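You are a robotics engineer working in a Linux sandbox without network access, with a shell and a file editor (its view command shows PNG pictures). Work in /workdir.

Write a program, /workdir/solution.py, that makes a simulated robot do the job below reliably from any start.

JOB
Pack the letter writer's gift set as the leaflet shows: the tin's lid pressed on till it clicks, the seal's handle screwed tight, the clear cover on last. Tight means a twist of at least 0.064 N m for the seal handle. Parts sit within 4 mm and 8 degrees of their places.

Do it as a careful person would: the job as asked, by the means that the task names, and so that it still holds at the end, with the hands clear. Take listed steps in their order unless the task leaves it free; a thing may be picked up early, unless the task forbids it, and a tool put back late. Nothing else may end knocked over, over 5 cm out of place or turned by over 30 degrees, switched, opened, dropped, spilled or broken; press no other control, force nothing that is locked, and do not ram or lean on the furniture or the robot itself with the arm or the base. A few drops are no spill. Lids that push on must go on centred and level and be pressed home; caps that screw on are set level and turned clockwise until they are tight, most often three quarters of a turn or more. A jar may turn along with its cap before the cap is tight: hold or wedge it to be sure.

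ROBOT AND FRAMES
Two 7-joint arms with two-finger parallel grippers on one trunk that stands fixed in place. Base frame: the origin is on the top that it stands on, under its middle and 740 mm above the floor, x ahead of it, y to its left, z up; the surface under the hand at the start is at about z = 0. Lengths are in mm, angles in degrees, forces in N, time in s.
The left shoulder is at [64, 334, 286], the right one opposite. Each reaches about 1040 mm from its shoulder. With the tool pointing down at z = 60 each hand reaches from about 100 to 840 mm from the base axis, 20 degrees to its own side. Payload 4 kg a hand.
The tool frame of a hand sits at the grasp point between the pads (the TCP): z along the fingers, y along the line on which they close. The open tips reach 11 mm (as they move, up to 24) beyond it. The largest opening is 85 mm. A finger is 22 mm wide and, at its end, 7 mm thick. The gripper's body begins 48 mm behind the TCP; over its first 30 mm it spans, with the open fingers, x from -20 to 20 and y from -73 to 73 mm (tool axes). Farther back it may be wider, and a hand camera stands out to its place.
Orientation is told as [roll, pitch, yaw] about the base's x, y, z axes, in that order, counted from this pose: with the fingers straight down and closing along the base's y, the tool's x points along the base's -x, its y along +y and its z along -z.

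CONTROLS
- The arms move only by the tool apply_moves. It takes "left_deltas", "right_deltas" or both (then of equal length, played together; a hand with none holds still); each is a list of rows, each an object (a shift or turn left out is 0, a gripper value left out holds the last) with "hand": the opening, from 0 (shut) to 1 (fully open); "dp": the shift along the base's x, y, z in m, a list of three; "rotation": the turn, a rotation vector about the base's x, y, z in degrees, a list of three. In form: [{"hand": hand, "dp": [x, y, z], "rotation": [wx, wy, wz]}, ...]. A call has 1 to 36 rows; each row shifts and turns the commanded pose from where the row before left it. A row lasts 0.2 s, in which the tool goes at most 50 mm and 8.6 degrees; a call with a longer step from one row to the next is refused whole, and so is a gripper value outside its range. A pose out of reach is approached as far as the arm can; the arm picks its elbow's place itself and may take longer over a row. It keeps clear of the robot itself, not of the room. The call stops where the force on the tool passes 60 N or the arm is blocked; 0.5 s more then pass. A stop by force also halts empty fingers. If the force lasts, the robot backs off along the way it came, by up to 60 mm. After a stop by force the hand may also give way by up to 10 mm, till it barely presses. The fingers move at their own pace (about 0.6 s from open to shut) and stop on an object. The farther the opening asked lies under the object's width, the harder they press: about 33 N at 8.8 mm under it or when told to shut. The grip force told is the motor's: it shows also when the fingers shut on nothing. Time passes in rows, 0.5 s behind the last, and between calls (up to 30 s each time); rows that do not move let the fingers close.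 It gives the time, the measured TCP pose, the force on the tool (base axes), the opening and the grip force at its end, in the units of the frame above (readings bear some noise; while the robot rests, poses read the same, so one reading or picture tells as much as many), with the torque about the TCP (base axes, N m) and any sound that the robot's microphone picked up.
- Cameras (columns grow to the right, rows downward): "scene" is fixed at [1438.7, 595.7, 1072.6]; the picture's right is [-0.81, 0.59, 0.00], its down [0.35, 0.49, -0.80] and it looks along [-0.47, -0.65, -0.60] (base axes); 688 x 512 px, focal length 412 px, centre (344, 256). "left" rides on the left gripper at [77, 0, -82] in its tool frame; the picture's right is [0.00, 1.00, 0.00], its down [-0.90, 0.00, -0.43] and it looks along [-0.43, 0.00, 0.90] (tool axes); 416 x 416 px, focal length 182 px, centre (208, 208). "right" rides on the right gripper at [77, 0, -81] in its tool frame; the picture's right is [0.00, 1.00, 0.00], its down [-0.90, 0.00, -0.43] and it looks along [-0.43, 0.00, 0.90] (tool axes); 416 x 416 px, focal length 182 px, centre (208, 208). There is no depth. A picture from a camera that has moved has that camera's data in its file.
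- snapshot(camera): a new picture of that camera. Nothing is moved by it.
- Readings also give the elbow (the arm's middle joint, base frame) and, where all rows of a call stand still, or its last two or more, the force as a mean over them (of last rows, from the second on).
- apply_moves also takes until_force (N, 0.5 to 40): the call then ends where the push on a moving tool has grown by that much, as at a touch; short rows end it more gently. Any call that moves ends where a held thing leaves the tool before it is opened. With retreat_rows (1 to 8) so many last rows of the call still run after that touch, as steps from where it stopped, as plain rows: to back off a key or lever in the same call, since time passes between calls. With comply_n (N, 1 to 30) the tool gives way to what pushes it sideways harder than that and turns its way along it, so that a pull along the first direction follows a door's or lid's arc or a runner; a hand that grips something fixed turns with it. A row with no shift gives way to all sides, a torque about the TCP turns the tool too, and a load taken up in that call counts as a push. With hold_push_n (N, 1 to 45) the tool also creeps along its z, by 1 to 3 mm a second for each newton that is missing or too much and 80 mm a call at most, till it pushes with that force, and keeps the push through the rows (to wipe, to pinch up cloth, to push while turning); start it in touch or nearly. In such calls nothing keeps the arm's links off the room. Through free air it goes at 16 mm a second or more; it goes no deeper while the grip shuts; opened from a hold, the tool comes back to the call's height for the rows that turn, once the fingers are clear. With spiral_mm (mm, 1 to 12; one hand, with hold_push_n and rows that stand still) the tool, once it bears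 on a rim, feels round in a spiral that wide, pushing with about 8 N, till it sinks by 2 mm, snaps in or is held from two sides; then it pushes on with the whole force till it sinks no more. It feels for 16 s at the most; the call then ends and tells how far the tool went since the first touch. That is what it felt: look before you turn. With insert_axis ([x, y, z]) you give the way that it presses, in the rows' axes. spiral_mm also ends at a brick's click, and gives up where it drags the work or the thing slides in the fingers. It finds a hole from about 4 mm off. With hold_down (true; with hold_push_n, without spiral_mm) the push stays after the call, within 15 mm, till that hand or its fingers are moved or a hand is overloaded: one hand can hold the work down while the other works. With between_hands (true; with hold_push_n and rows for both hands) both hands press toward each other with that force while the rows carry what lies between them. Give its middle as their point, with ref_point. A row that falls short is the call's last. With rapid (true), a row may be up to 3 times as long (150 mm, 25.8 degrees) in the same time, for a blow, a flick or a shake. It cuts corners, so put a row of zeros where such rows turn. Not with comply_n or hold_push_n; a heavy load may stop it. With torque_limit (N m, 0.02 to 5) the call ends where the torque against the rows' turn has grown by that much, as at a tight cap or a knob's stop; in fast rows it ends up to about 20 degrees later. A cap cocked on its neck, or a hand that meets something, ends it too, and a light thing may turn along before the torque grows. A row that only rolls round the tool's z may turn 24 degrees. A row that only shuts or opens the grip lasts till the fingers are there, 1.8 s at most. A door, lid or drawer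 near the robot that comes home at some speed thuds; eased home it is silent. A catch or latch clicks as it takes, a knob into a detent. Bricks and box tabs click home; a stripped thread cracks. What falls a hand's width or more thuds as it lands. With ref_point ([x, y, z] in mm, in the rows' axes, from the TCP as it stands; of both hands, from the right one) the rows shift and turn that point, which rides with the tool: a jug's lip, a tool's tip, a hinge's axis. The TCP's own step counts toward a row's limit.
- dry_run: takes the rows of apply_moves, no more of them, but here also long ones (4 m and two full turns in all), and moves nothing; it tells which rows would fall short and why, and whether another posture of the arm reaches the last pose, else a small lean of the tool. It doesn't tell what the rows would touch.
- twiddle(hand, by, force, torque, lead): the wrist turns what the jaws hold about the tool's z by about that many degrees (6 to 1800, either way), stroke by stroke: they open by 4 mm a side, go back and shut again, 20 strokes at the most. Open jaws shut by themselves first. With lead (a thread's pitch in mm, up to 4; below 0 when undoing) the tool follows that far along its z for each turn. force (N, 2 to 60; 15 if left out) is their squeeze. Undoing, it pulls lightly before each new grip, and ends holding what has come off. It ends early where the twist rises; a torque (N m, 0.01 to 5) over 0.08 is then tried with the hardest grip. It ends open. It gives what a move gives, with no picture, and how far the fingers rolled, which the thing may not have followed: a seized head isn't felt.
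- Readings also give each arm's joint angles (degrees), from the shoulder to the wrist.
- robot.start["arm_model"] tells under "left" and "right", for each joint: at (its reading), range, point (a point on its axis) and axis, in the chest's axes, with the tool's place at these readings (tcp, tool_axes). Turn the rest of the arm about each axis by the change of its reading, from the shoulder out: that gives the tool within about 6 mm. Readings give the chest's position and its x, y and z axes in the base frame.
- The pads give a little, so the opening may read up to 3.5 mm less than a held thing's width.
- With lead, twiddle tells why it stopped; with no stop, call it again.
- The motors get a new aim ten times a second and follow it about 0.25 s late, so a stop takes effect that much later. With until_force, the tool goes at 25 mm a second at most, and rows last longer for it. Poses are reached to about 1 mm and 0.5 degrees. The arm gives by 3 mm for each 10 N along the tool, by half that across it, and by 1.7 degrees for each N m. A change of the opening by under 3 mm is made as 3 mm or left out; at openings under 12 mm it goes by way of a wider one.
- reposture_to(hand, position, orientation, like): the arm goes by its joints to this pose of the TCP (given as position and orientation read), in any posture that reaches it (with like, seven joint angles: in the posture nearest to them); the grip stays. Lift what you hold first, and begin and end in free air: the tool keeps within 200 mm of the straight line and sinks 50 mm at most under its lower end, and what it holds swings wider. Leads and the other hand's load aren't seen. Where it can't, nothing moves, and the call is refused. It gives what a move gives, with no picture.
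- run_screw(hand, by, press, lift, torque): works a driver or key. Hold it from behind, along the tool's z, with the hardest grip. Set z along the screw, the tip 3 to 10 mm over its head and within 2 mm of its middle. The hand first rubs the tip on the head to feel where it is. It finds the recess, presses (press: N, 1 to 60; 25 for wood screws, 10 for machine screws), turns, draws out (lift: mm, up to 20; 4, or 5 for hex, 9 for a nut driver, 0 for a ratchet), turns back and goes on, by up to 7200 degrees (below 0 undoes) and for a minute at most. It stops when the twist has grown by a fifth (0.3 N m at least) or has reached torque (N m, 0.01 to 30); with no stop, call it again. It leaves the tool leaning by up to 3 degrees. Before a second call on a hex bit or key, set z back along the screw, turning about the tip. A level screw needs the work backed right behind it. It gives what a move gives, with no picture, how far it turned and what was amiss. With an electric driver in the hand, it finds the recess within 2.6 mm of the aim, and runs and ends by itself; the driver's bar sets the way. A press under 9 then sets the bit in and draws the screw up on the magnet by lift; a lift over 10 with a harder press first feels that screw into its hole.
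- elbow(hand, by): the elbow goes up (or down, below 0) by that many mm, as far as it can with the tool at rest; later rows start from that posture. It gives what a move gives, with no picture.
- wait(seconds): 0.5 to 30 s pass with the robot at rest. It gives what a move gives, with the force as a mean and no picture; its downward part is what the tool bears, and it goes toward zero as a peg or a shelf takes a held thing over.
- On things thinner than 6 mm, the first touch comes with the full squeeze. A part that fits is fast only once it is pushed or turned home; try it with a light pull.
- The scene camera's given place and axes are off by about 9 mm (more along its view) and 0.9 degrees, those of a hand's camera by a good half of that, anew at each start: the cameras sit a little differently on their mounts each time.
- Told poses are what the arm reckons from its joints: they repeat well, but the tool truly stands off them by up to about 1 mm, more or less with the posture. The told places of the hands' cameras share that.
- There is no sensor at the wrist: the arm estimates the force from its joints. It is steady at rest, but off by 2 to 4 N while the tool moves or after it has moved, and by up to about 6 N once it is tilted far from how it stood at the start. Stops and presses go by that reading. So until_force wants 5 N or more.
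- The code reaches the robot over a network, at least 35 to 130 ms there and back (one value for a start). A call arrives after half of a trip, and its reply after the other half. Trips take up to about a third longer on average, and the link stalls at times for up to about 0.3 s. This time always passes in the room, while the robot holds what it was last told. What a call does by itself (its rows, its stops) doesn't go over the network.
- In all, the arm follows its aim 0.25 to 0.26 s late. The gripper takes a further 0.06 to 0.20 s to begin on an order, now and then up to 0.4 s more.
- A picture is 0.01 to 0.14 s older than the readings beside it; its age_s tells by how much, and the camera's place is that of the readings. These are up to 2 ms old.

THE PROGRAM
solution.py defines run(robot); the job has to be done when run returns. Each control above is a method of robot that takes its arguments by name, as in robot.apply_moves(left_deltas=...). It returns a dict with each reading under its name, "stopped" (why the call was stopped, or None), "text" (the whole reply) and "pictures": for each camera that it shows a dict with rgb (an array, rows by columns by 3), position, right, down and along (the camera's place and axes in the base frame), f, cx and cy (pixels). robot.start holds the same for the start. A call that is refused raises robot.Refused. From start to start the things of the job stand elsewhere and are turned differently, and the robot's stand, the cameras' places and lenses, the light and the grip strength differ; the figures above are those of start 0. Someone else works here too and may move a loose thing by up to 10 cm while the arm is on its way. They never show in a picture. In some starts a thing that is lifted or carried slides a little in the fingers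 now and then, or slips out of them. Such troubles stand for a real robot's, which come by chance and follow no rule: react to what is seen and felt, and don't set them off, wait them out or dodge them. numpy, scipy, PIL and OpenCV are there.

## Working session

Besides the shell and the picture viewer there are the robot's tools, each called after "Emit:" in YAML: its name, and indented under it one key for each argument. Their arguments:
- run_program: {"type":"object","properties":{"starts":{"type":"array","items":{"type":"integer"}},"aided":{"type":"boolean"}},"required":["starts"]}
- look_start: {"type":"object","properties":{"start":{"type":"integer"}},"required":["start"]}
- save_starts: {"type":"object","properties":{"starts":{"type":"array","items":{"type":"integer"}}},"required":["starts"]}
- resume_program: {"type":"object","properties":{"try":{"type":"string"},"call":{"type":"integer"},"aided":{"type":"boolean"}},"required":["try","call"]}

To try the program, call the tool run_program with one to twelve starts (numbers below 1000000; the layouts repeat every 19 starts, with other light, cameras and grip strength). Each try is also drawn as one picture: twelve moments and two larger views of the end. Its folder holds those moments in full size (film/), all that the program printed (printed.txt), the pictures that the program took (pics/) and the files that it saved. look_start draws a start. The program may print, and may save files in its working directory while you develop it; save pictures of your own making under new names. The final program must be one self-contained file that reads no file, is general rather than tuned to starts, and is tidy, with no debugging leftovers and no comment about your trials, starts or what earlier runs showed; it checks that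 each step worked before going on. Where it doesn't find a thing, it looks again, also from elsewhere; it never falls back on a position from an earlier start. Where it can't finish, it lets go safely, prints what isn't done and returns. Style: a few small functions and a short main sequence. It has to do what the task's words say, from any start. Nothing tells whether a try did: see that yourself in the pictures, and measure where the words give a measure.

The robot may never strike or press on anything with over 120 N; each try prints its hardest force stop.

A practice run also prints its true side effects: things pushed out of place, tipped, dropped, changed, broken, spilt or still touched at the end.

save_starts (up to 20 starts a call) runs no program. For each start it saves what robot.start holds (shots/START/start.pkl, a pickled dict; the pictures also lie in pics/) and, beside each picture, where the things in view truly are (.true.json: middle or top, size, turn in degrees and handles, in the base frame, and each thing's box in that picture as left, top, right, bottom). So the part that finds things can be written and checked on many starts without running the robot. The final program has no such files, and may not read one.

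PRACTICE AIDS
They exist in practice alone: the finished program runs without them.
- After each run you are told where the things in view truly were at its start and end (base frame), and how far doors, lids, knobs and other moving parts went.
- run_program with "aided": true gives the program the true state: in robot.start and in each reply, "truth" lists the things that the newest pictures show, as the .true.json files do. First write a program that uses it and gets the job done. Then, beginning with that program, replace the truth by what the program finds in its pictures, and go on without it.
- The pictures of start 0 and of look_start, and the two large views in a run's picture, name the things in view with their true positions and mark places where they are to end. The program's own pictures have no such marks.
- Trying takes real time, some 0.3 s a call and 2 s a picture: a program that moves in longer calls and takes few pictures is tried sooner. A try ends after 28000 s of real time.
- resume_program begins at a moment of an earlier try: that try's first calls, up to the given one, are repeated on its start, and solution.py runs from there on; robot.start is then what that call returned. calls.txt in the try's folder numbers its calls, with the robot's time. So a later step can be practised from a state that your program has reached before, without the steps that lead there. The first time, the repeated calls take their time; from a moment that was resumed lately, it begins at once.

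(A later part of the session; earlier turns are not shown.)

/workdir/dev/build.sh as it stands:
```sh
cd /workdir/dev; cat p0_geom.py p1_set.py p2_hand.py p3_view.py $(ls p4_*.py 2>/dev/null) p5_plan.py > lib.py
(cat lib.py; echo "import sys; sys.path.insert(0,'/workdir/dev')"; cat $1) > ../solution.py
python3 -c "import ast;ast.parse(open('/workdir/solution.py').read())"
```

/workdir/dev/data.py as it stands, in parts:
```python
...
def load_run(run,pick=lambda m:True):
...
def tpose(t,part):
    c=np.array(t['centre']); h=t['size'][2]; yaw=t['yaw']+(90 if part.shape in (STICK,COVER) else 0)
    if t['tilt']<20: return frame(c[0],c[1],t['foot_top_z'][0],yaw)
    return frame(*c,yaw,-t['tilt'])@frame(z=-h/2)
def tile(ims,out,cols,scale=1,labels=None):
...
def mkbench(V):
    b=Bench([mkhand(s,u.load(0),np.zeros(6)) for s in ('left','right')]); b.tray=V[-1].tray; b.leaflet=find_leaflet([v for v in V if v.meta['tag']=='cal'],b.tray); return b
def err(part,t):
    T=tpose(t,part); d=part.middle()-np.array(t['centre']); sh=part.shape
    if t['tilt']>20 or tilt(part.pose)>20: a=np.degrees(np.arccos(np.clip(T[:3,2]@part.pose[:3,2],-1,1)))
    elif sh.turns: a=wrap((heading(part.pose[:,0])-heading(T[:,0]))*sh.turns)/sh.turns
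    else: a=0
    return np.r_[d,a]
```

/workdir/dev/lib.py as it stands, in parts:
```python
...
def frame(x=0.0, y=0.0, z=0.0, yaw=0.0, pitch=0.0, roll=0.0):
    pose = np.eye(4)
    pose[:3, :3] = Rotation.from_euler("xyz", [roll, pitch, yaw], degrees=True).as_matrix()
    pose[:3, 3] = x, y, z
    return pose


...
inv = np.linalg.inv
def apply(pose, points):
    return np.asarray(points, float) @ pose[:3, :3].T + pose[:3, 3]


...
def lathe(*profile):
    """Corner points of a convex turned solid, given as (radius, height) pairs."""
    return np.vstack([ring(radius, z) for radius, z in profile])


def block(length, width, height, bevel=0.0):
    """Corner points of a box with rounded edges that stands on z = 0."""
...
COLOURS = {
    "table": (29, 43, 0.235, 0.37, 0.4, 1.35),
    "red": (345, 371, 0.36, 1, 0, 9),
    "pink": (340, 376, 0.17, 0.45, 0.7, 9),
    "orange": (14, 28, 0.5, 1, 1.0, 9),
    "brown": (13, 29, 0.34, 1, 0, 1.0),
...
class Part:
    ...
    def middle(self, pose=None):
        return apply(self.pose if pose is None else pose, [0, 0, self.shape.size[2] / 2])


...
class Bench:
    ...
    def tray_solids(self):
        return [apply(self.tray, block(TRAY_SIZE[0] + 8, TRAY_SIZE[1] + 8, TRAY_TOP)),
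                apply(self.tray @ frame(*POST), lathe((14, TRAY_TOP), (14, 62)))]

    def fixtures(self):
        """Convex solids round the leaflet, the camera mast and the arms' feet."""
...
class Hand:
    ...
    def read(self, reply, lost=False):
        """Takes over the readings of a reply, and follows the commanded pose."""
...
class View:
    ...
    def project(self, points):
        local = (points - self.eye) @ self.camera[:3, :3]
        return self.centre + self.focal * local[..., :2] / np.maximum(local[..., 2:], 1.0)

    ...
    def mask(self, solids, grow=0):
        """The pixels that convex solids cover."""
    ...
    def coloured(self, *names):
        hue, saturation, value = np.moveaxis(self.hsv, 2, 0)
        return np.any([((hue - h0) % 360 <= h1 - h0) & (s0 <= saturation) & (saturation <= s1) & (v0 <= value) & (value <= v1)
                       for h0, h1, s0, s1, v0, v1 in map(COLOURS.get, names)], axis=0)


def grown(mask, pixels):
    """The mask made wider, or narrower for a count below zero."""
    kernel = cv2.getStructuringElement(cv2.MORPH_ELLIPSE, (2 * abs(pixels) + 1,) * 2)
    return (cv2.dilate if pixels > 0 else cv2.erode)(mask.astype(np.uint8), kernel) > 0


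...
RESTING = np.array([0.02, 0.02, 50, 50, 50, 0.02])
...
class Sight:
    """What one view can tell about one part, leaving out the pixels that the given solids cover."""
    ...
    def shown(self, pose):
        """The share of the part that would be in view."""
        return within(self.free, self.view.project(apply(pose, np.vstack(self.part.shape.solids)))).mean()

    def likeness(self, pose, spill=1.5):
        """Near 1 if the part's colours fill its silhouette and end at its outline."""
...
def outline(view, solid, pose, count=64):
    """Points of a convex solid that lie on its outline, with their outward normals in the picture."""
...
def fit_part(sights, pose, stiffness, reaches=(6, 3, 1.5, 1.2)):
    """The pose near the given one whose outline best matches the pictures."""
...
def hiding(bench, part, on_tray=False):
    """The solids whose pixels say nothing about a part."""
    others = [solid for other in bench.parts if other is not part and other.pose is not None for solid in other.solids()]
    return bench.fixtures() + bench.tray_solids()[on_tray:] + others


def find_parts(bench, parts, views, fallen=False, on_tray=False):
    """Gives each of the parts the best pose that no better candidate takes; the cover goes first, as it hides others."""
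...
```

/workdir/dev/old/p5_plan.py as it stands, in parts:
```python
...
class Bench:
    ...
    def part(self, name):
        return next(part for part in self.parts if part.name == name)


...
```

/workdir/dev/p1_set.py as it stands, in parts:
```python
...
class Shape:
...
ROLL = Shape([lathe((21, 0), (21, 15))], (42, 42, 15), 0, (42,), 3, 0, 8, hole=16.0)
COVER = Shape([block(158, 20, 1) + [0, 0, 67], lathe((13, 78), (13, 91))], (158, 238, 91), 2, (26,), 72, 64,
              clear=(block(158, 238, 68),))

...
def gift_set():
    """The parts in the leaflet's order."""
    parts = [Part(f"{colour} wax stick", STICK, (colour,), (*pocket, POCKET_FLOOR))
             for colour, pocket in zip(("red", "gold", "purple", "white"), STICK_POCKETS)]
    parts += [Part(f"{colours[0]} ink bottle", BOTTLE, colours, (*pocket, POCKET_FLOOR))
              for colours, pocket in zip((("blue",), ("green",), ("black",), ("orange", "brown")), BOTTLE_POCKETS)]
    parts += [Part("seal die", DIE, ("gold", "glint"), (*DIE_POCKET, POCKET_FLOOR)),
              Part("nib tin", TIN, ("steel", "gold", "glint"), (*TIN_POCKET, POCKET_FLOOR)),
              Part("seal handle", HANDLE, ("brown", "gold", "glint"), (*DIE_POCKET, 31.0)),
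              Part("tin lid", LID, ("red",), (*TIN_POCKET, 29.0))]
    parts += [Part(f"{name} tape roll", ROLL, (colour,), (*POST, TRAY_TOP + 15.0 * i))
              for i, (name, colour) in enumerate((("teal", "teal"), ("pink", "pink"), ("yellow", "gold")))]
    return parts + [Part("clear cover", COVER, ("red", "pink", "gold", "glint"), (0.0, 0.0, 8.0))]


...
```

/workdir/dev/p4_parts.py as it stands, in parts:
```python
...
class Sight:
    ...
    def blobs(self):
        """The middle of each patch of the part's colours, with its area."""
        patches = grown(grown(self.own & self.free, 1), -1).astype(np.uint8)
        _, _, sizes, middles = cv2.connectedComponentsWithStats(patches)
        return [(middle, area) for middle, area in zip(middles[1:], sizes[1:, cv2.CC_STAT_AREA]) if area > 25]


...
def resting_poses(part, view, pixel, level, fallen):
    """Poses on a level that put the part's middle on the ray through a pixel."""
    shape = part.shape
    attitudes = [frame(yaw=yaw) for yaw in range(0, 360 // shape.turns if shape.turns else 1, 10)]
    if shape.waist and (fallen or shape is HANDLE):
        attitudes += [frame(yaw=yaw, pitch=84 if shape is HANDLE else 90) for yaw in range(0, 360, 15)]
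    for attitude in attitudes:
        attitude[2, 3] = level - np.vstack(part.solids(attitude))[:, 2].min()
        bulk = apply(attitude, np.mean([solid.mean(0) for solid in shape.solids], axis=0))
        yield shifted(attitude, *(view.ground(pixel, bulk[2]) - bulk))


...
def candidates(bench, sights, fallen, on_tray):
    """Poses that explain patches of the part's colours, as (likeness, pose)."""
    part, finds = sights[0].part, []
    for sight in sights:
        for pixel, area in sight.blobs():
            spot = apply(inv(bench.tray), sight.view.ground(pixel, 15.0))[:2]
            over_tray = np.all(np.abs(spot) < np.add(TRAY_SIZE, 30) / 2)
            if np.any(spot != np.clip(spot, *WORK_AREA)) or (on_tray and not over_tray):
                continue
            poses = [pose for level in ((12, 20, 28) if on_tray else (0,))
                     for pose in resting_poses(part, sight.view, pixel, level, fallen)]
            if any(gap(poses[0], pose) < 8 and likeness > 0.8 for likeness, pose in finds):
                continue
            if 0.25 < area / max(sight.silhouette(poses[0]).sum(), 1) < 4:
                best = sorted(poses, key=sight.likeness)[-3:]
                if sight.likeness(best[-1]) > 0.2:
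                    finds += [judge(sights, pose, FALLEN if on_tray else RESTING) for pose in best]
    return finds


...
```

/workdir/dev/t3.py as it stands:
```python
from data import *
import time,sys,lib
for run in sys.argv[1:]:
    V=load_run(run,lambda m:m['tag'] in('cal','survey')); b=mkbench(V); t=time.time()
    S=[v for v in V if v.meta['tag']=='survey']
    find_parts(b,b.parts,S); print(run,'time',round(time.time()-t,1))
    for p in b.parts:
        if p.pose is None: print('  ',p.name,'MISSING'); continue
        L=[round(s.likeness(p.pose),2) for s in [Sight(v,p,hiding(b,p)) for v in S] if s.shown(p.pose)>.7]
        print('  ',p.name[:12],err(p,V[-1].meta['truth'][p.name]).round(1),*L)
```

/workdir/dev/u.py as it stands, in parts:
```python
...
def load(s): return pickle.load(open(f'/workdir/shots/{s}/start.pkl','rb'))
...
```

```bash
cd /workdir/dev; python3 - <<'E'
s=open('p1_set.py').read()
s=s.replace('''COVER = Shape([block(158, 20, 1) + [0, 0, 67], lathe((13, 78), (13, 91))], (158, 238, 91), 2, (26,), 72, 64,
              clear=(block(158, 238, 68),))''','''COVER = Shape([block(155.2, 15.8, 0.4) + [0, 0, 67.3], lathe((11, 68), (12.9, 79), (12.9, 89), (11.5, 90.5))],
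              (158, 238, 91), 2, (26,), 72, 64, clear=(block(158, 238, 68),))''')
s=s.replace('("red", "pink", "gold", "glint"), (0.0','("gold", "glint", "red", "pink"), (0.0')
open('p1_set.py','w').write(s)
s=open('p4_parts.py').read()
s=s.replace('''        patches = grown(grown(self.own & self.free, 1), -1).astype(np.uint8)
        _, _, sizes, middles = cv2.connectedComponentsWithStats(patches)
        return [(middle, area) for middle, area in zip(middles[1:], sizes[1:, cv2.CC_STAT_AREA]) if area > 25]
''','''        for mask in (self.own, self.key)[:len(self.part.colours)]:
            patches = grown(grown(mask & self.free, 1), -1).astype(np.uint8)
            _, _, sizes, middles = cv2.connectedComponentsWithStats(patches)
            yield from ((middle, area) for middle, area in zip(middles[1:], sizes[1:, cv2.CC_STAT_AREA]) if area > 25)
''')
s=s.replace("np.mean([solid.mean(0) for solid in shape.solids], axis=0))","np.vstack(shape.solids).mean(0))")
s=s.replace("if 0.25 < area","if 0.12 < area")
open('p4_parts.py','w').write(s)
E
sh build.sh /dev/null; python3 t3.py 008 009_start4 009_start9 009_start15
```

```text
008 time 10.3
   red wax stic [-0.1  0.4 -0.5  0.3] 0.98 0.97
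   gold wax sti [-0.1  0.3 -0.5  0.2] 1.0 1.0 1.0
   purple wax s [ 0.6  0.2 -0.5 -0.3] 0.99 0.96
   white wax st [ 0.1 -0.  -0.5  0.3] 0.84 0.83 0.82
   blue ink bot [ 2.9  0.4 -0.  -6.3]
   green ink bo [0.2 0.8 0.  0.3] 0.87 0.9 0.95
   black ink bo [-0.1  0.6  0.  -0.9] 0.81 0.76
   orange ink b [ 0.5  0.6 -0.  -0.1] 1.0 0.83
   seal die [0.4 0.6 0.  1.5] 1.0 0.94 0.99
   nib tin [-0.4  0.4 -0.   0. ] 0.38 0.73 0.76 0.79
   seal handle [ 1.  -0.7 -0.4  0.4] 0.94 0.97 0.93 0.85
   tin lid [-0.3  0.9 -0.   0. ] 0.81 0.9 0.94
   teal tape ro [ 0.9 -0.7 -0.5  0. ] 0.97 0.89
   pink tape ro [ 1.3 -0.6 -0.5  0. ] 0.99 0.98
   yellow tape  [ 0.3 -0.7 -0.5  0. ] 0.95
   clear cover [ 0.8 -0.5 -0.5 -0.5] 0.96 0.92
009_start4 time 11.7
   red wax stic [-0.9  1.  -0.5  0.5] 0.96 0.99 0.92 0.95
   gold wax sti [ -1.4 -15.8  -0.5  -0.3] 0.68 0.62
   purple wax s [-0.9  1.3 -0.5  0.2] 0.97 0.96 1.0
   white wax st [-1.1  1.6 -0.5 -0.1] 1.0 0.82
   blue ink bot [-1.   1.4  0.  -1.3] 0.9 0.85
   green ink bo [-1.9  0.2  0.  -2.5]
   black ink bottle MISSING
   orange ink b [-1.   1.6  0.  -1. ] 0.89 0.95
   seal die [0.5 1.3 0.  0.7] 0.98 0.88
   nib tin [ 0.2  0.8 -0.   0. ] 0.73 0.73 0.82 0.8
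   seal handle [-0.5  1.5 -0.4  0.7] 0.9 0.96 0.92 0.88
   tin lid [-0.9  1.5 -0.   0. ] 0.55 0.76 0.74 0.62
   teal tape ro [-0.3  0.9 -0.5  0. ] 0.88 0.99 0.8 0.85
   pink tape ro [-0.7  1.  -0.5  0. ] 0.98 1.0 0.93 0.75
   yellow tape  [-0.1  1.1 -0.5  0. ] 0.99 1.0 0.99
   clear cover [-0.2  0.5 -0.5  0.1] 0.91 0.85
009_start9 time 11.4
   red wax stic [ 0.8  0.2 -0.5 -0. ] 1.0 0.97
   gold wax sti [ 0.5  0.5 -0.5  0.4] 1.0 1.0 1.0
   purple wax s [ 0.2  0.8 -0.5  0. ] 0.98 0.97 0.99
   white wax st [ 1.   0.4 -0.5  0.3] 0.88 0.98 0.84 0.7
   blue ink bot [ 1.1  0.5  0.  -0.9] 0.88 0.87
   green ink bo [0.6 0.1 0.  3.1] 0.94 0.82 0.86
   black ink bo [ 0.5  0.8 -0.  -1.9] 0.75 0.72 0.93
   orange ink b [-1.3 -2.7 -0.   4.6] 0.81 0.85 0.93
   seal die [ 0.4  0.   0.  -0.5] 1.0 1.0 0.93
   nib tin [ 0.3  0.1 -0.   0. ] 0.54 0.73 0.79 0.7
   seal handle [ 0.5  0.5 -0.4  0.6] 0.93 0.94 0.89 0.94
   tin lid [ 0.4  0.1 -0.   0. ] 0.91 0.67
   teal tape ro [ 0.7 -0.1 -0.5  0. ] 0.96 0.94 0.81
   pink tape ro [ 0.5  0.2 -0.5  0. ] 0.99 1.0 0.74
   yellow tape  [ 0.2 -0.2 -0.5  0. ] 0.98 1.0
   clear cover [ 0.4 -0.2 -0.5 -0.5] 0.95 0.88
009_start15 time 8.2
   red wax stic [ 0.6  0.7 -0.5 -0.7] 0.96 0.97 0.95
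   gold wax sti [ 0.1  0.6 -0.5 -0.1] 1.0 1.0
   purple wax s [-0.8  0.4 -0.5  0.1] 0.94 0.92
   white wax st [ 0.4  0.9 -0.5  0.2] 0.8 0.99 0.83
   blue ink bot [ 0.3  1.   0.  -2.2] 0.88 0.76
   green ink bo [-0.4  0.6 -0.   3.9] 0.93 0.78
   black ink bo [ -0.1   0.   -0.  -21. ] 0.71 0.62 0.69
   orange ink b [-1.3  0.6  0.   2.4] 0.8 0.94
   seal die [-1.1  0.8  0.  -1.8] 0.99 0.99
   nib tin [-1.4  0.1 -0.   0. ] 0.65 0.8
   seal handle [ 0.1  0.5 -0.4  0.6] 0.96 0.92
   tin lid [-1.9  0.2 -0.   0. ] 0.64 0.85
   teal tape ro [-0.6  0.6 -0.5  0. ] 1.0
   pink tape ro [-1.   0.5 -0.5  0. ] 1.0 0.96
   yellow tape  [-1.1  1.2 -0.5  0. ] 0.99
   clear cover [-1.   0.8 -0.5  0.3] 0.85
```

```bash
cd /workdir/dev; cat > t6.py <<'E'
from data import *
import sys
V=load_run(sys.argv[1],lambda m:m['tag'] in('cal','survey')); b=mkbench(V)
S=[v for v in V if v.meta['tag']=='survey']
find_parts(b,b.parts,S); ims=[]
for v in S:
    im=cv2.resize(np.array(Image.open(v.file).convert('RGB')),None,fx=1.5,fy=1.5,interpolation=cv2.INTER_CUBIC)
    m=cv2.resize((v.free&~v.mask(b.fixtures()+b.tray_solids(),2)).astype(np.uint8),None,fx=1.5,fy=1.5)>0; im[~m]=im[~m]*.6
    for p in b.parts:
        if p.pose is not None:
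            for sol in p.shape.solids:
                cv2.polylines(im,[cv2.convexHull(np.round(v.project(apply(p.pose,sol))*1.5+.25).astype(np.int32))],True,(0,255,0),1)
    ims.append(im[:490])
tile(ims,'a.png',3)
for n in sys.argv[2:]: print([ (v.meta['truth'][p.name]['centre']) for p in b.parts if p.name.startswith(n) for v in V if p.name in v.meta['truth']])
E
python3 t6.py 009_start4 gold black
```

```text
[[421.0, 195.0, 8.0], [421.0, 195.0, 8.0], [421.0, 195.0, 8.0], [421.0, 195.0, 8.0], [421.0, 195.0, 8.0], [421.0, 195.0, 8.0], [421.0, 195.0, 8.0], [421.0, 195.0, 8.0], [421.0, 195.0, 8.0], [421.0, 195.0, 8.0], [421.0, 195.0, 8.0], [421.0, 195.0, 8.0], [421.0, 195.0, 8.0]]
[[262.0, -73.0, 23.0], [262.0, -73.0, 23.0], [262.0, -73.0, 23.0], [262.0, -73.0, 23.0], [262.0, -73.0, 23.0], [262.0, -73.0, 23.0], [262.0, -73.0, 23.0], [262.0, -73.0, 23.0], [262.0, -73.0, 23.0], [262.0, -73.0, 23.0], [262.0, -73.0, 23.0], [262.0, -73.0, 23.0], [262.0, -73.0, 23.0]]
```

View /workdir/pics/a.png

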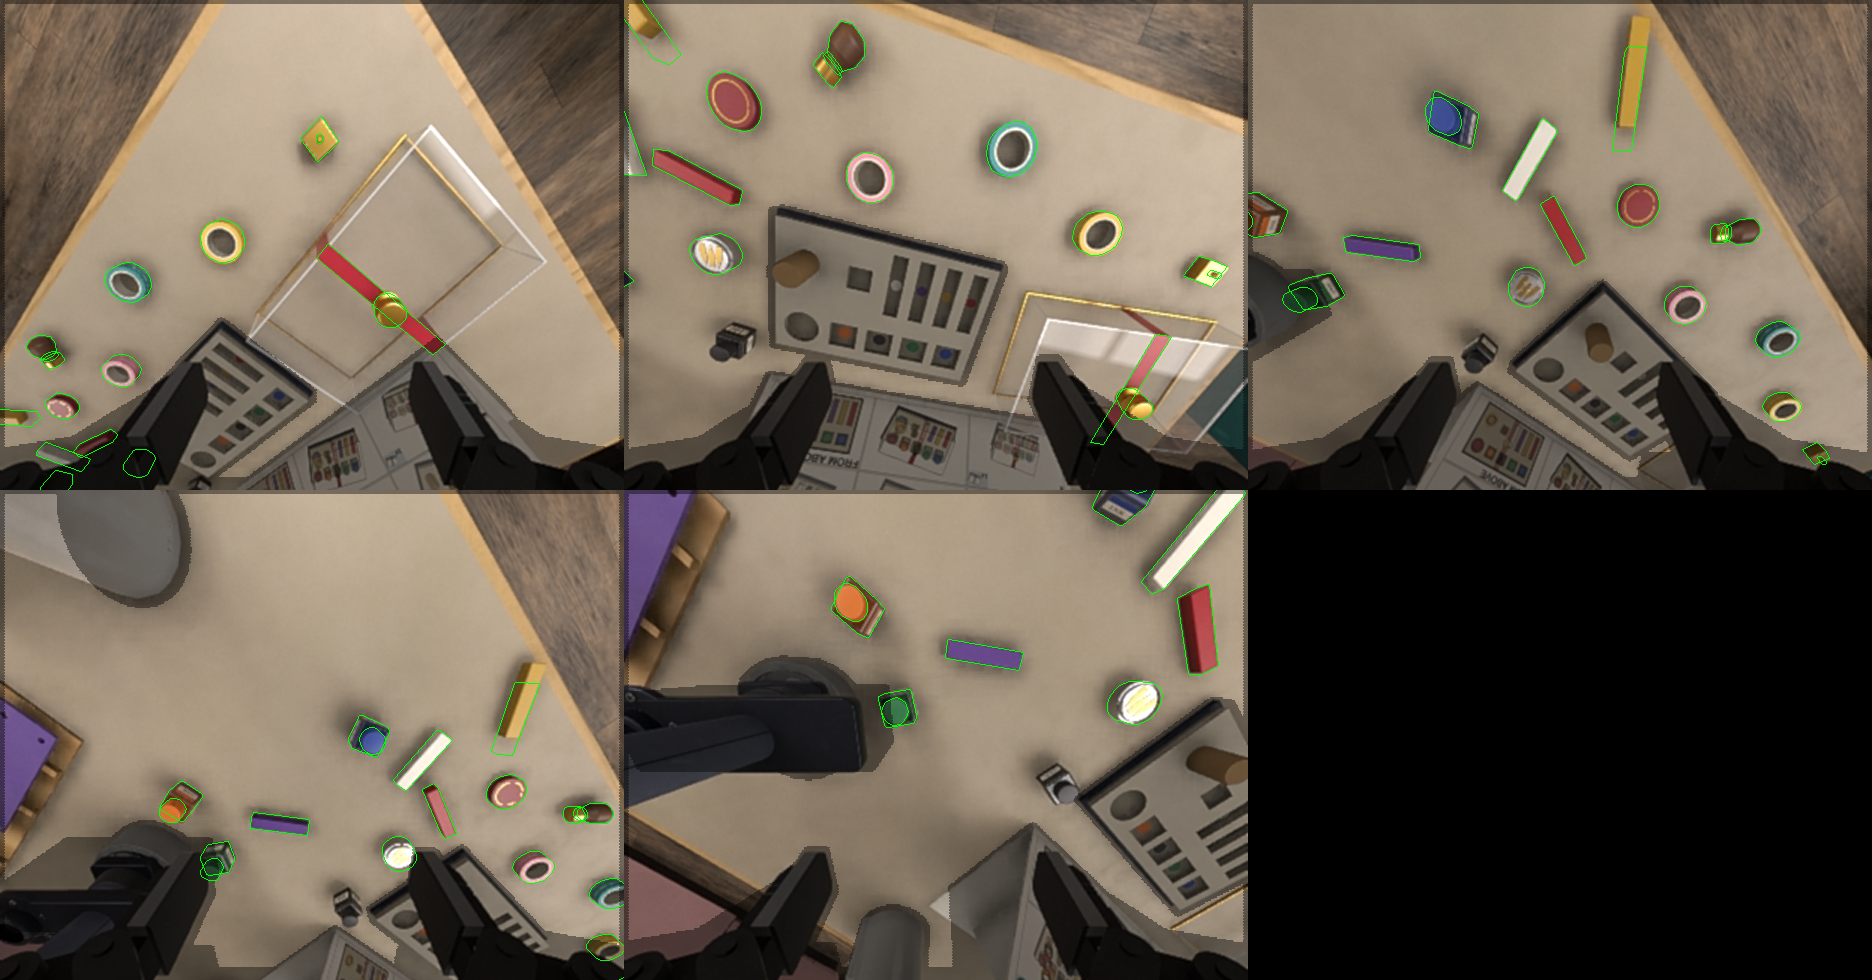

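```bash
cd /workdir/dev; cat > t7.py <<'E'
from data import *
import sys
PAL={'table':(190,180,150),'red':(255,0,0),'pink':(255,150,200),'orange':(255,128,0),'brown':(120,60,20),'gold':(255,220,0),'glint':(255,255,150),'green':(0,200,0),'teal':(0,200,200),'blue':(0,0,255),'purple':(150,0,255),'steel':(130,140,170),'black':(0,0,0),'white':(255,255,255)}
def classes(v):
    im=np.full(v.rgb.shape,(60,90,60),np.uint8)
    for n,c in PAL.items():
        if n in COLOURS: im[v.coloured(n)]=c
    return im
if __name__=='__main__':
    ims=[];lab=[]
    for run in sys.argv[2:]:
        V=load_run(run,lambda m:m['tag'] in('cal','survey') or m['tag'].startswith('look '+sys.argv[1])); b=mkbench(V); p=[p for p in b.parts if p.name.startswith(sys.argv[1])][0]
        for v in V:
            if v.meta['tag']=='cal': continue
            T=tpose(v.meta['truth'][p.name],p); s=Sight(v,p,hiding(b,p))
            if s.shown(T)<.7: continue
            c=v.project(p.middle(T)).astype(int); R=44
            crop=lambda im: np.pad(im,((R,R),(R,R),(0,0)))[c[1]:c[1]+2*R,c[0]:c[0]+2*R]
            ims.append(np.vstack([crop(np.array(Image.open(v.file).convert('RGB'))),crop(classes(v))])); lab.append(f'{run[-2:]} {v.k} L={s.likeness(T):.2f}')
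    tile(ims,'a.png',8,2.4,lab)
E
python3 t7.py black 008 009_start4 009_start9 009_start15
```

```text
(no output)
```

View /workdir/pics/a.png

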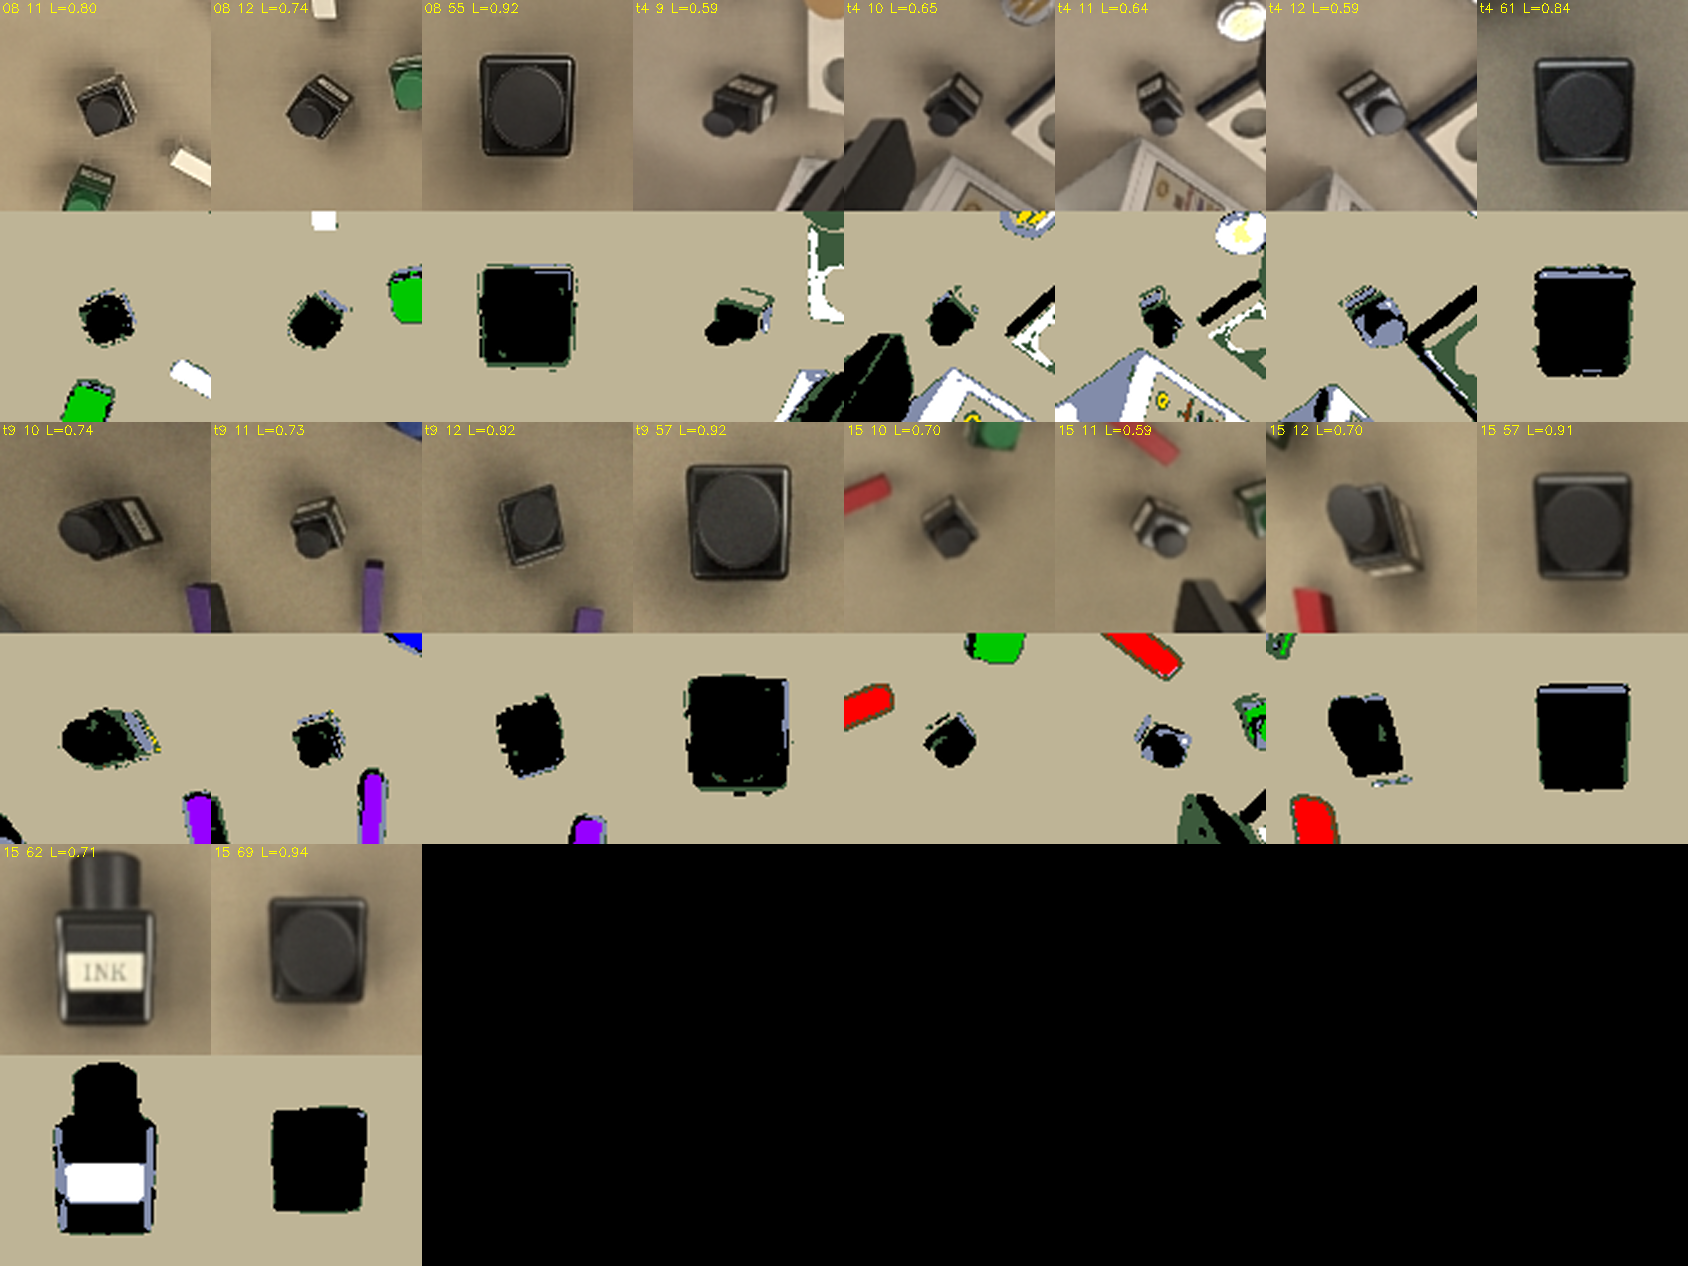

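```bash
cd /workdir/dev; cat > t8.py <<'E'
from data import *
import sys,collections
rng=np.random.default_rng(0)
def setup(b,v):
    for p in b.parts:
        t=v.meta['truth'].get(p.name); p.pose=None if t is None else tpose(t,p)
for run in sys.argv[2:]:
    V=load_run(run,lambda m:m['tag']=='cal' or m['tag'].startswith(sys.argv[1])); b=mkbench(V); print(run)
    for v in V:
        if v.meta['tag']=='cal': continue
        name=v.meta['tag'].split(' ',1)[1]; setup(b,v); p=[p for p in b.parts if p.name==name][0]; T=p.pose
        s=Sight(v,p,hiding(b,p,sys.argv[1] in('check','above'))); out=[]
        for k in range(2):
            d=rng.normal(size=3)*[2,2,4]*(1 if sys.argv[1]=='look' else .4); piv=frame(*p.middle(T)); P=piv@frame(d[0],d[1],0,d[2])@inv(piv)@T
            p.pose=fit_part([s],P,RESTING,(6,3,1.5,1.2) if sys.argv[1]=='look' else (3,1.5,1.2)); e=err(p,v.meta['truth'][name]); 
            out.append(f"{e[0]:5.1f}{e[1]:5.1f}{e[3]:5.1f} L{s.likeness(p.pose):.2f}")
        print(f"  {v.k:3d} {v.hand.side[0]} {name[:11]:11s} sh{s.shown(T):.2f}",*out)
E
python3 t8.py look 008 009_start4 009_start9 009_start15
```

```text
008
   13 r red wax sti sh1.00   0.9 -0.1  0.4 L0.98   0.9 -0.1  0.4 L0.98
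   20 r gold wax st sh1.00   1.1  0.3  0.2 L1.00   1.1  0.4  0.3 L1.00
   27 l purple wax  sh1.00   0.7  0.2  0.1 L1.00   0.8  0.3  0.0 L1.00
   34 l white wax s sh1.00   0.2  0.7  0.1 L1.00   0.2  0.7  0.1 L1.00
   41 l blue ink bo sh1.00   1.0  1.1  0.5 L0.95   0.8  0.4  0.7 L0.95
   48 l green ink b sh1.00  -1.6  0.0  1.2 L0.94  -1.5  0.0  1.2 L0.94
   55 l black ink b sh1.00   0.3  0.5  0.0 L0.93   0.3  0.5  0.1 L0.93
   62 l orange ink  sh1.00   0.6  0.6 -0.5 L0.99   0.6  0.6 -0.5 L0.99
   69 l seal die    sh1.00   0.2  1.1  0.7 L1.00   0.2  1.1  0.7 L1.00
   76 l nib tin     sh1.00   0.3  0.7  0.0 L0.85   0.2  1.0  0.0 L0.84
   81 l nib tin     sh1.00   1.0  1.6  0.0 L0.86   1.0  1.6  0.0 L0.86
   88 l seal handle sh1.00   1.2  0.4  0.8 L0.98   1.2  0.5  1.3 L0.98
   95 l seal handle sh1.00   1.0  0.5  0.0 L0.96   1.0  0.5  0.0 L0.96
  105 l tin lid     sh1.00  -0.7  1.3  0.0 L0.91  -0.8  1.2  0.0 L0.91
  114 l tin lid     sh0.00  -2.6  1.3  0.0 L0.00   2.6 -1.5  0.0 L0.00
  123 l tin lid     sh0.00  -0.6  3.1  0.0 L0.00  -1.5  0.5  0.0 L0.00
  132 l tin lid     sh0.00   0.3 -1.2  0.0 L0.00  -2.8  1.0  0.0 L0.00
  141 r teal tape r sh1.00   0.7 -0.3  0.0 L1.00   0.7 -0.3  0.0 L1.00
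  148 r pink tape r sh1.00   1.2 -0.3  0.0 L1.00   1.2 -0.3  0.0 L1.00
  155 r yellow tape sh1.00   0.5 -0.8  0.0 L0.97   0.6 -0.8  0.0 L0.97
  162 r clear cover sh0.98   1.1 -0.3 -0.5 L0.98   1.0 -0.3 -0.5 L0.98
009_start4
   13 r red wax sti sh1.00  -0.3  0.8  0.2 L1.00  -0.3  0.8  0.2 L1.00
   15 r red wax sti sh1.00   0.5  1.0 -0.1 L1.00   0.5  0.9 -0.1 L1.00
   22 r gold wax st sh1.00  -0.1  2.0  0.2 L0.96   0.1  1.4  0.1 L0.95
   31 r purple wax  sh1.00  -0.9  1.1  0.0 L1.00  -0.9  1.1  0.0 L1.00
   38 r white wax s sh1.00  -0.6  1.3 -0.1 L1.00  -0.6  1.4 -0.1 L1.00
   47 r blue ink bo sh1.00  -0.1  1.2 -0.9 L0.91  -2.9  2.3 -0.4 L0.89
   54 r green ink b sh0.50  -5.0  0.1  0.0 L1.00  -5.0  0.1 -0.0 L1.00
   61 l black ink b sh1.00  -0.5  1.2  0.6 L0.94  -0.5  1.2  0.6 L0.94
   68 r orange ink  sh1.00  -1.2  0.1  0.9 L0.96  -1.2 -0.1  0.4 L0.96
   75 r seal die    sh1.00  -0.0  1.9  0.5 L1.00  -0.0  1.9  0.5 L1.00
   82 r nib tin     sh1.00   0.1  1.4  0.0 L0.86   0.1  1.5  0.0 L0.85
   89 l seal handle sh1.00   0.3  1.3  0.1 L0.95   0.3  1.3  0.1 L0.95
   96 l seal handle sh1.00  -0.2  0.7  0.0 L0.97  -0.2  0.6  0.0 L0.97
  105 l tin lid     sh1.00  -0.6  1.6  0.0 L0.91  -0.6  1.7  0.0 L0.91
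  114 r teal tape r sh1.00  -0.6  1.1  0.0 L0.99  -0.5  1.1  0.0 L0.99
  121 r pink tape r sh1.00  -0.5  0.9  0.0 L0.99  -0.5  0.8  0.0 L1.00
  128 r yellow tape sh1.00  -0.4  1.4  0.0 L0.97  -0.4  1.4  0.0 L0.96
  135 r clear cover sh0.96   0.1  0.2  0.1 L0.98   0.1  0.2  0.1 L0.98
009_start9
   13 r red wax sti sh1.00   0.8 -0.1 -0.1 L1.00   0.8 -0.1 -0.1 L1.00
   20 r gold wax st sh1.00   0.2  0.4  0.7 L1.00   0.3  0.5  0.8 L1.00
   27 r purple wax  sh1.00   0.2  0.8  0.5 L1.00   0.2  0.8  0.5 L1.00
   34 r white wax s sh1.00   0.3  0.3 -0.1 L1.00   0.3  0.3 -0.1 L1.00
   41 r blue ink bo sh1.00  -0.9  2.1 -0.3 L0.91   0.6  1.3 -0.3 L0.94
   50 l green ink b sh1.00   0.8  0.3  0.5 L0.98   0.8  0.3  0.5 L0.98
   57 r black ink b sh1.00   1.0  0.7 -0.0 L0.93   1.0  0.7 -0.1 L0.93
   64 l orange ink  sh1.00  -0.9  1.2  0.8 L0.95  -0.9  1.2  0.8 L0.95
   71 r seal die    sh1.00   0.6  0.3 -0.0 L1.00   0.6  0.3  0.2 L1.00
   78 l nib tin     sh1.00  -0.4  1.3  0.0 L0.86  -0.3  1.3  0.0 L0.86
   85 l seal handle sh1.00   0.4  1.0  0.0 L0.97   0.4  1.0  0.0 L0.97
   92 l seal handle sh1.00   0.1  0.6  0.0 L0.94  -8.2  1.1  0.0 L0.18
  101 l tin lid     sh1.00  -0.3  0.7  0.0 L0.91  -0.3  0.8  0.0 L0.91
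  110 r teal tape r sh1.00   0.6  0.1  0.0 L1.00   0.6  0.1  0.0 L1.00
  117 r pink tape r sh1.00   0.1  0.5  0.0 L1.00   0.1  0.5  0.0 L1.00
  124 r yellow tape sh1.00   1.0  0.3  0.0 L0.96   0.9  0.3  0.0 L0.96
  127 r yellow tape sh1.00   0.4  0.2  0.0 L0.95   0.4  0.2  0.0 L0.96
  134 r clear cover sh0.96   0.4  0.0 -0.5 L0.97   0.4  0.0 -0.5 L0.97
009_start15
   13 l red wax sti sh1.00   0.8  0.9 -0.5 L1.00   0.8  0.9 -0.5 L1.00
   21 l gold wax st sh1.00   0.4  0.8 -0.3 L1.00   0.4  0.8 -0.2 L1.00
   36 l white wax s sh1.00   0.5  1.1  0.2 L1.00   0.5  1.1  0.2 L1.00
   43 l blue ink bo sh1.00  -1.1  3.1 -0.2 L0.91   0.3  0.9 -0.2 L0.92
   50 l green ink b sh1.00   0.9  0.2 -0.3 L0.98   0.9  0.2 -0.3 L0.98
   57 l black ink b sh1.00   0.5  0.4 -0.6 L0.90   0.4  0.3  0.1 L0.90
   62 l black ink b sh1.00   1.0  0.9  2.1 L0.74  -0.4 -0.1  1.1 L0.68
   69 l black ink b sh1.00   0.0  0.4 -0.3 L0.94   0.0  0.4 -0.3 L0.94
   82 r orange ink  sh1.00  -1.3 -0.9 -0.0 L0.99  -1.2 -0.7 -0.0 L0.99
   91 r seal die    sh1.00  -1.5  1.2  0.8 L0.99  -1.5  1.2  0.7 L0.99
   98 r nib tin     sh1.00  -1.4  0.4  0.0 L0.86  -1.3  0.2  0.0 L0.86
  105 l seal handle sh1.00   0.3  0.6  1.7 L0.97   0.3  0.6  1.6 L0.97
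  112 l seal handle sh1.00  -0.2  0.7  0.0 L0.96  -0.2  0.7  0.0 L0.96
  121 l tin lid     sh1.00  -0.5  1.1  0.0 L0.87  -0.6  1.2  0.0 L0.87
  130 r teal tape r sh1.00  -0.5  1.2  0.0 L1.00  -0.5  1.2  0.0 L1.00
  137 r pink tape r sh1.00  -0.3  0.4  0.0 L1.00  -0.3  0.4  0.0 L1.00
  146 r yellow tape sh1.00  -1.4  1.4  0.0 L0.96  -1.4  1.4  0.0 L0.97
  153 r clear cover sh0.98  -1.5  0.9  0.4 L0.97  -1.5  0.9  0.4 L0.97
```

```bash
cd /workdir/dev; cat > show.py <<'E'
from data import *
from t7 import classes
import sys
def setup(b,v):
    for p in b.parts:
        t=v.meta['truth'].get(p.name); p.pose=None if t is None else tpose(t,p)
def panel(v,p,s,poses,R=52,k=3):
    c=v.project(p.middle(poses[0])).astype(int); out=[]
    for im in (np.array(Image.open(v.file).convert('RGB')),classes(v)):
        im=im.copy(); 
        if len(out): im[~s.free]=im[~s.free]*.5
        im=cv2.resize(np.pad(im,((R,R),(R,R),(0,0)))[c[1]:c[1]+2*R,c[0]:c[0]+2*R],None,fx=k,fy=k,interpolation=cv2.INTER_CUBIC if not out else cv2.INTER_NEAREST)
        if not out:
          for P,col in zip(poses,((0,255,0),(255,0,255))):
            for sol in p.shape.solids:
                for q in v.project(apply(P,outline(v,sol,P,24)[0])): cv2.circle(im,tuple(np.round((q-c+R+.5)*k-.5).astype(int)),1,col,-1)
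        out.append(im)
    return np.vstack(out)
if __name__=='__main__':
    ims=[];lab=[]
    for a in sys.argv[1:]:
        run,ks=a.split(':'); ks=[int(k) for k in ks.split(',')]
        meta=pickle.load(open(glob.glob(f'/workdir/runs/{run}*')[0]+'/meta.pkl','rb')); ns=[meta[k]['n'] for k in ks]
        V=load_run(run,lambda m:m['tag']=='cal' or m['n'] in ns); b=mkbench(V)
        for v in V:
            if v.k not in ks: continue
            name=v.meta['tag'].split(' ',1)[1]; setup(b,v); p=[p for p in b.parts if p.name==name][0]; s=Sight(v,p,hiding(b,p,v.meta['tag'][:4] not in('look','pre ','gras')))
            ims.append(panel(v,p,s,[p.pose])); lab.append(f"{run[-2:]} {v.k} {v.meta['tag']} L{s.likeness(p.pose):.2f}")
    tile(ims,'a.png',6,1,lab)
E
python3 show.py 009_start4:47,54,68,82 009_start9:41,92 009_start15:43,62,121 008:41,48,76
```

```text
(no output)
```

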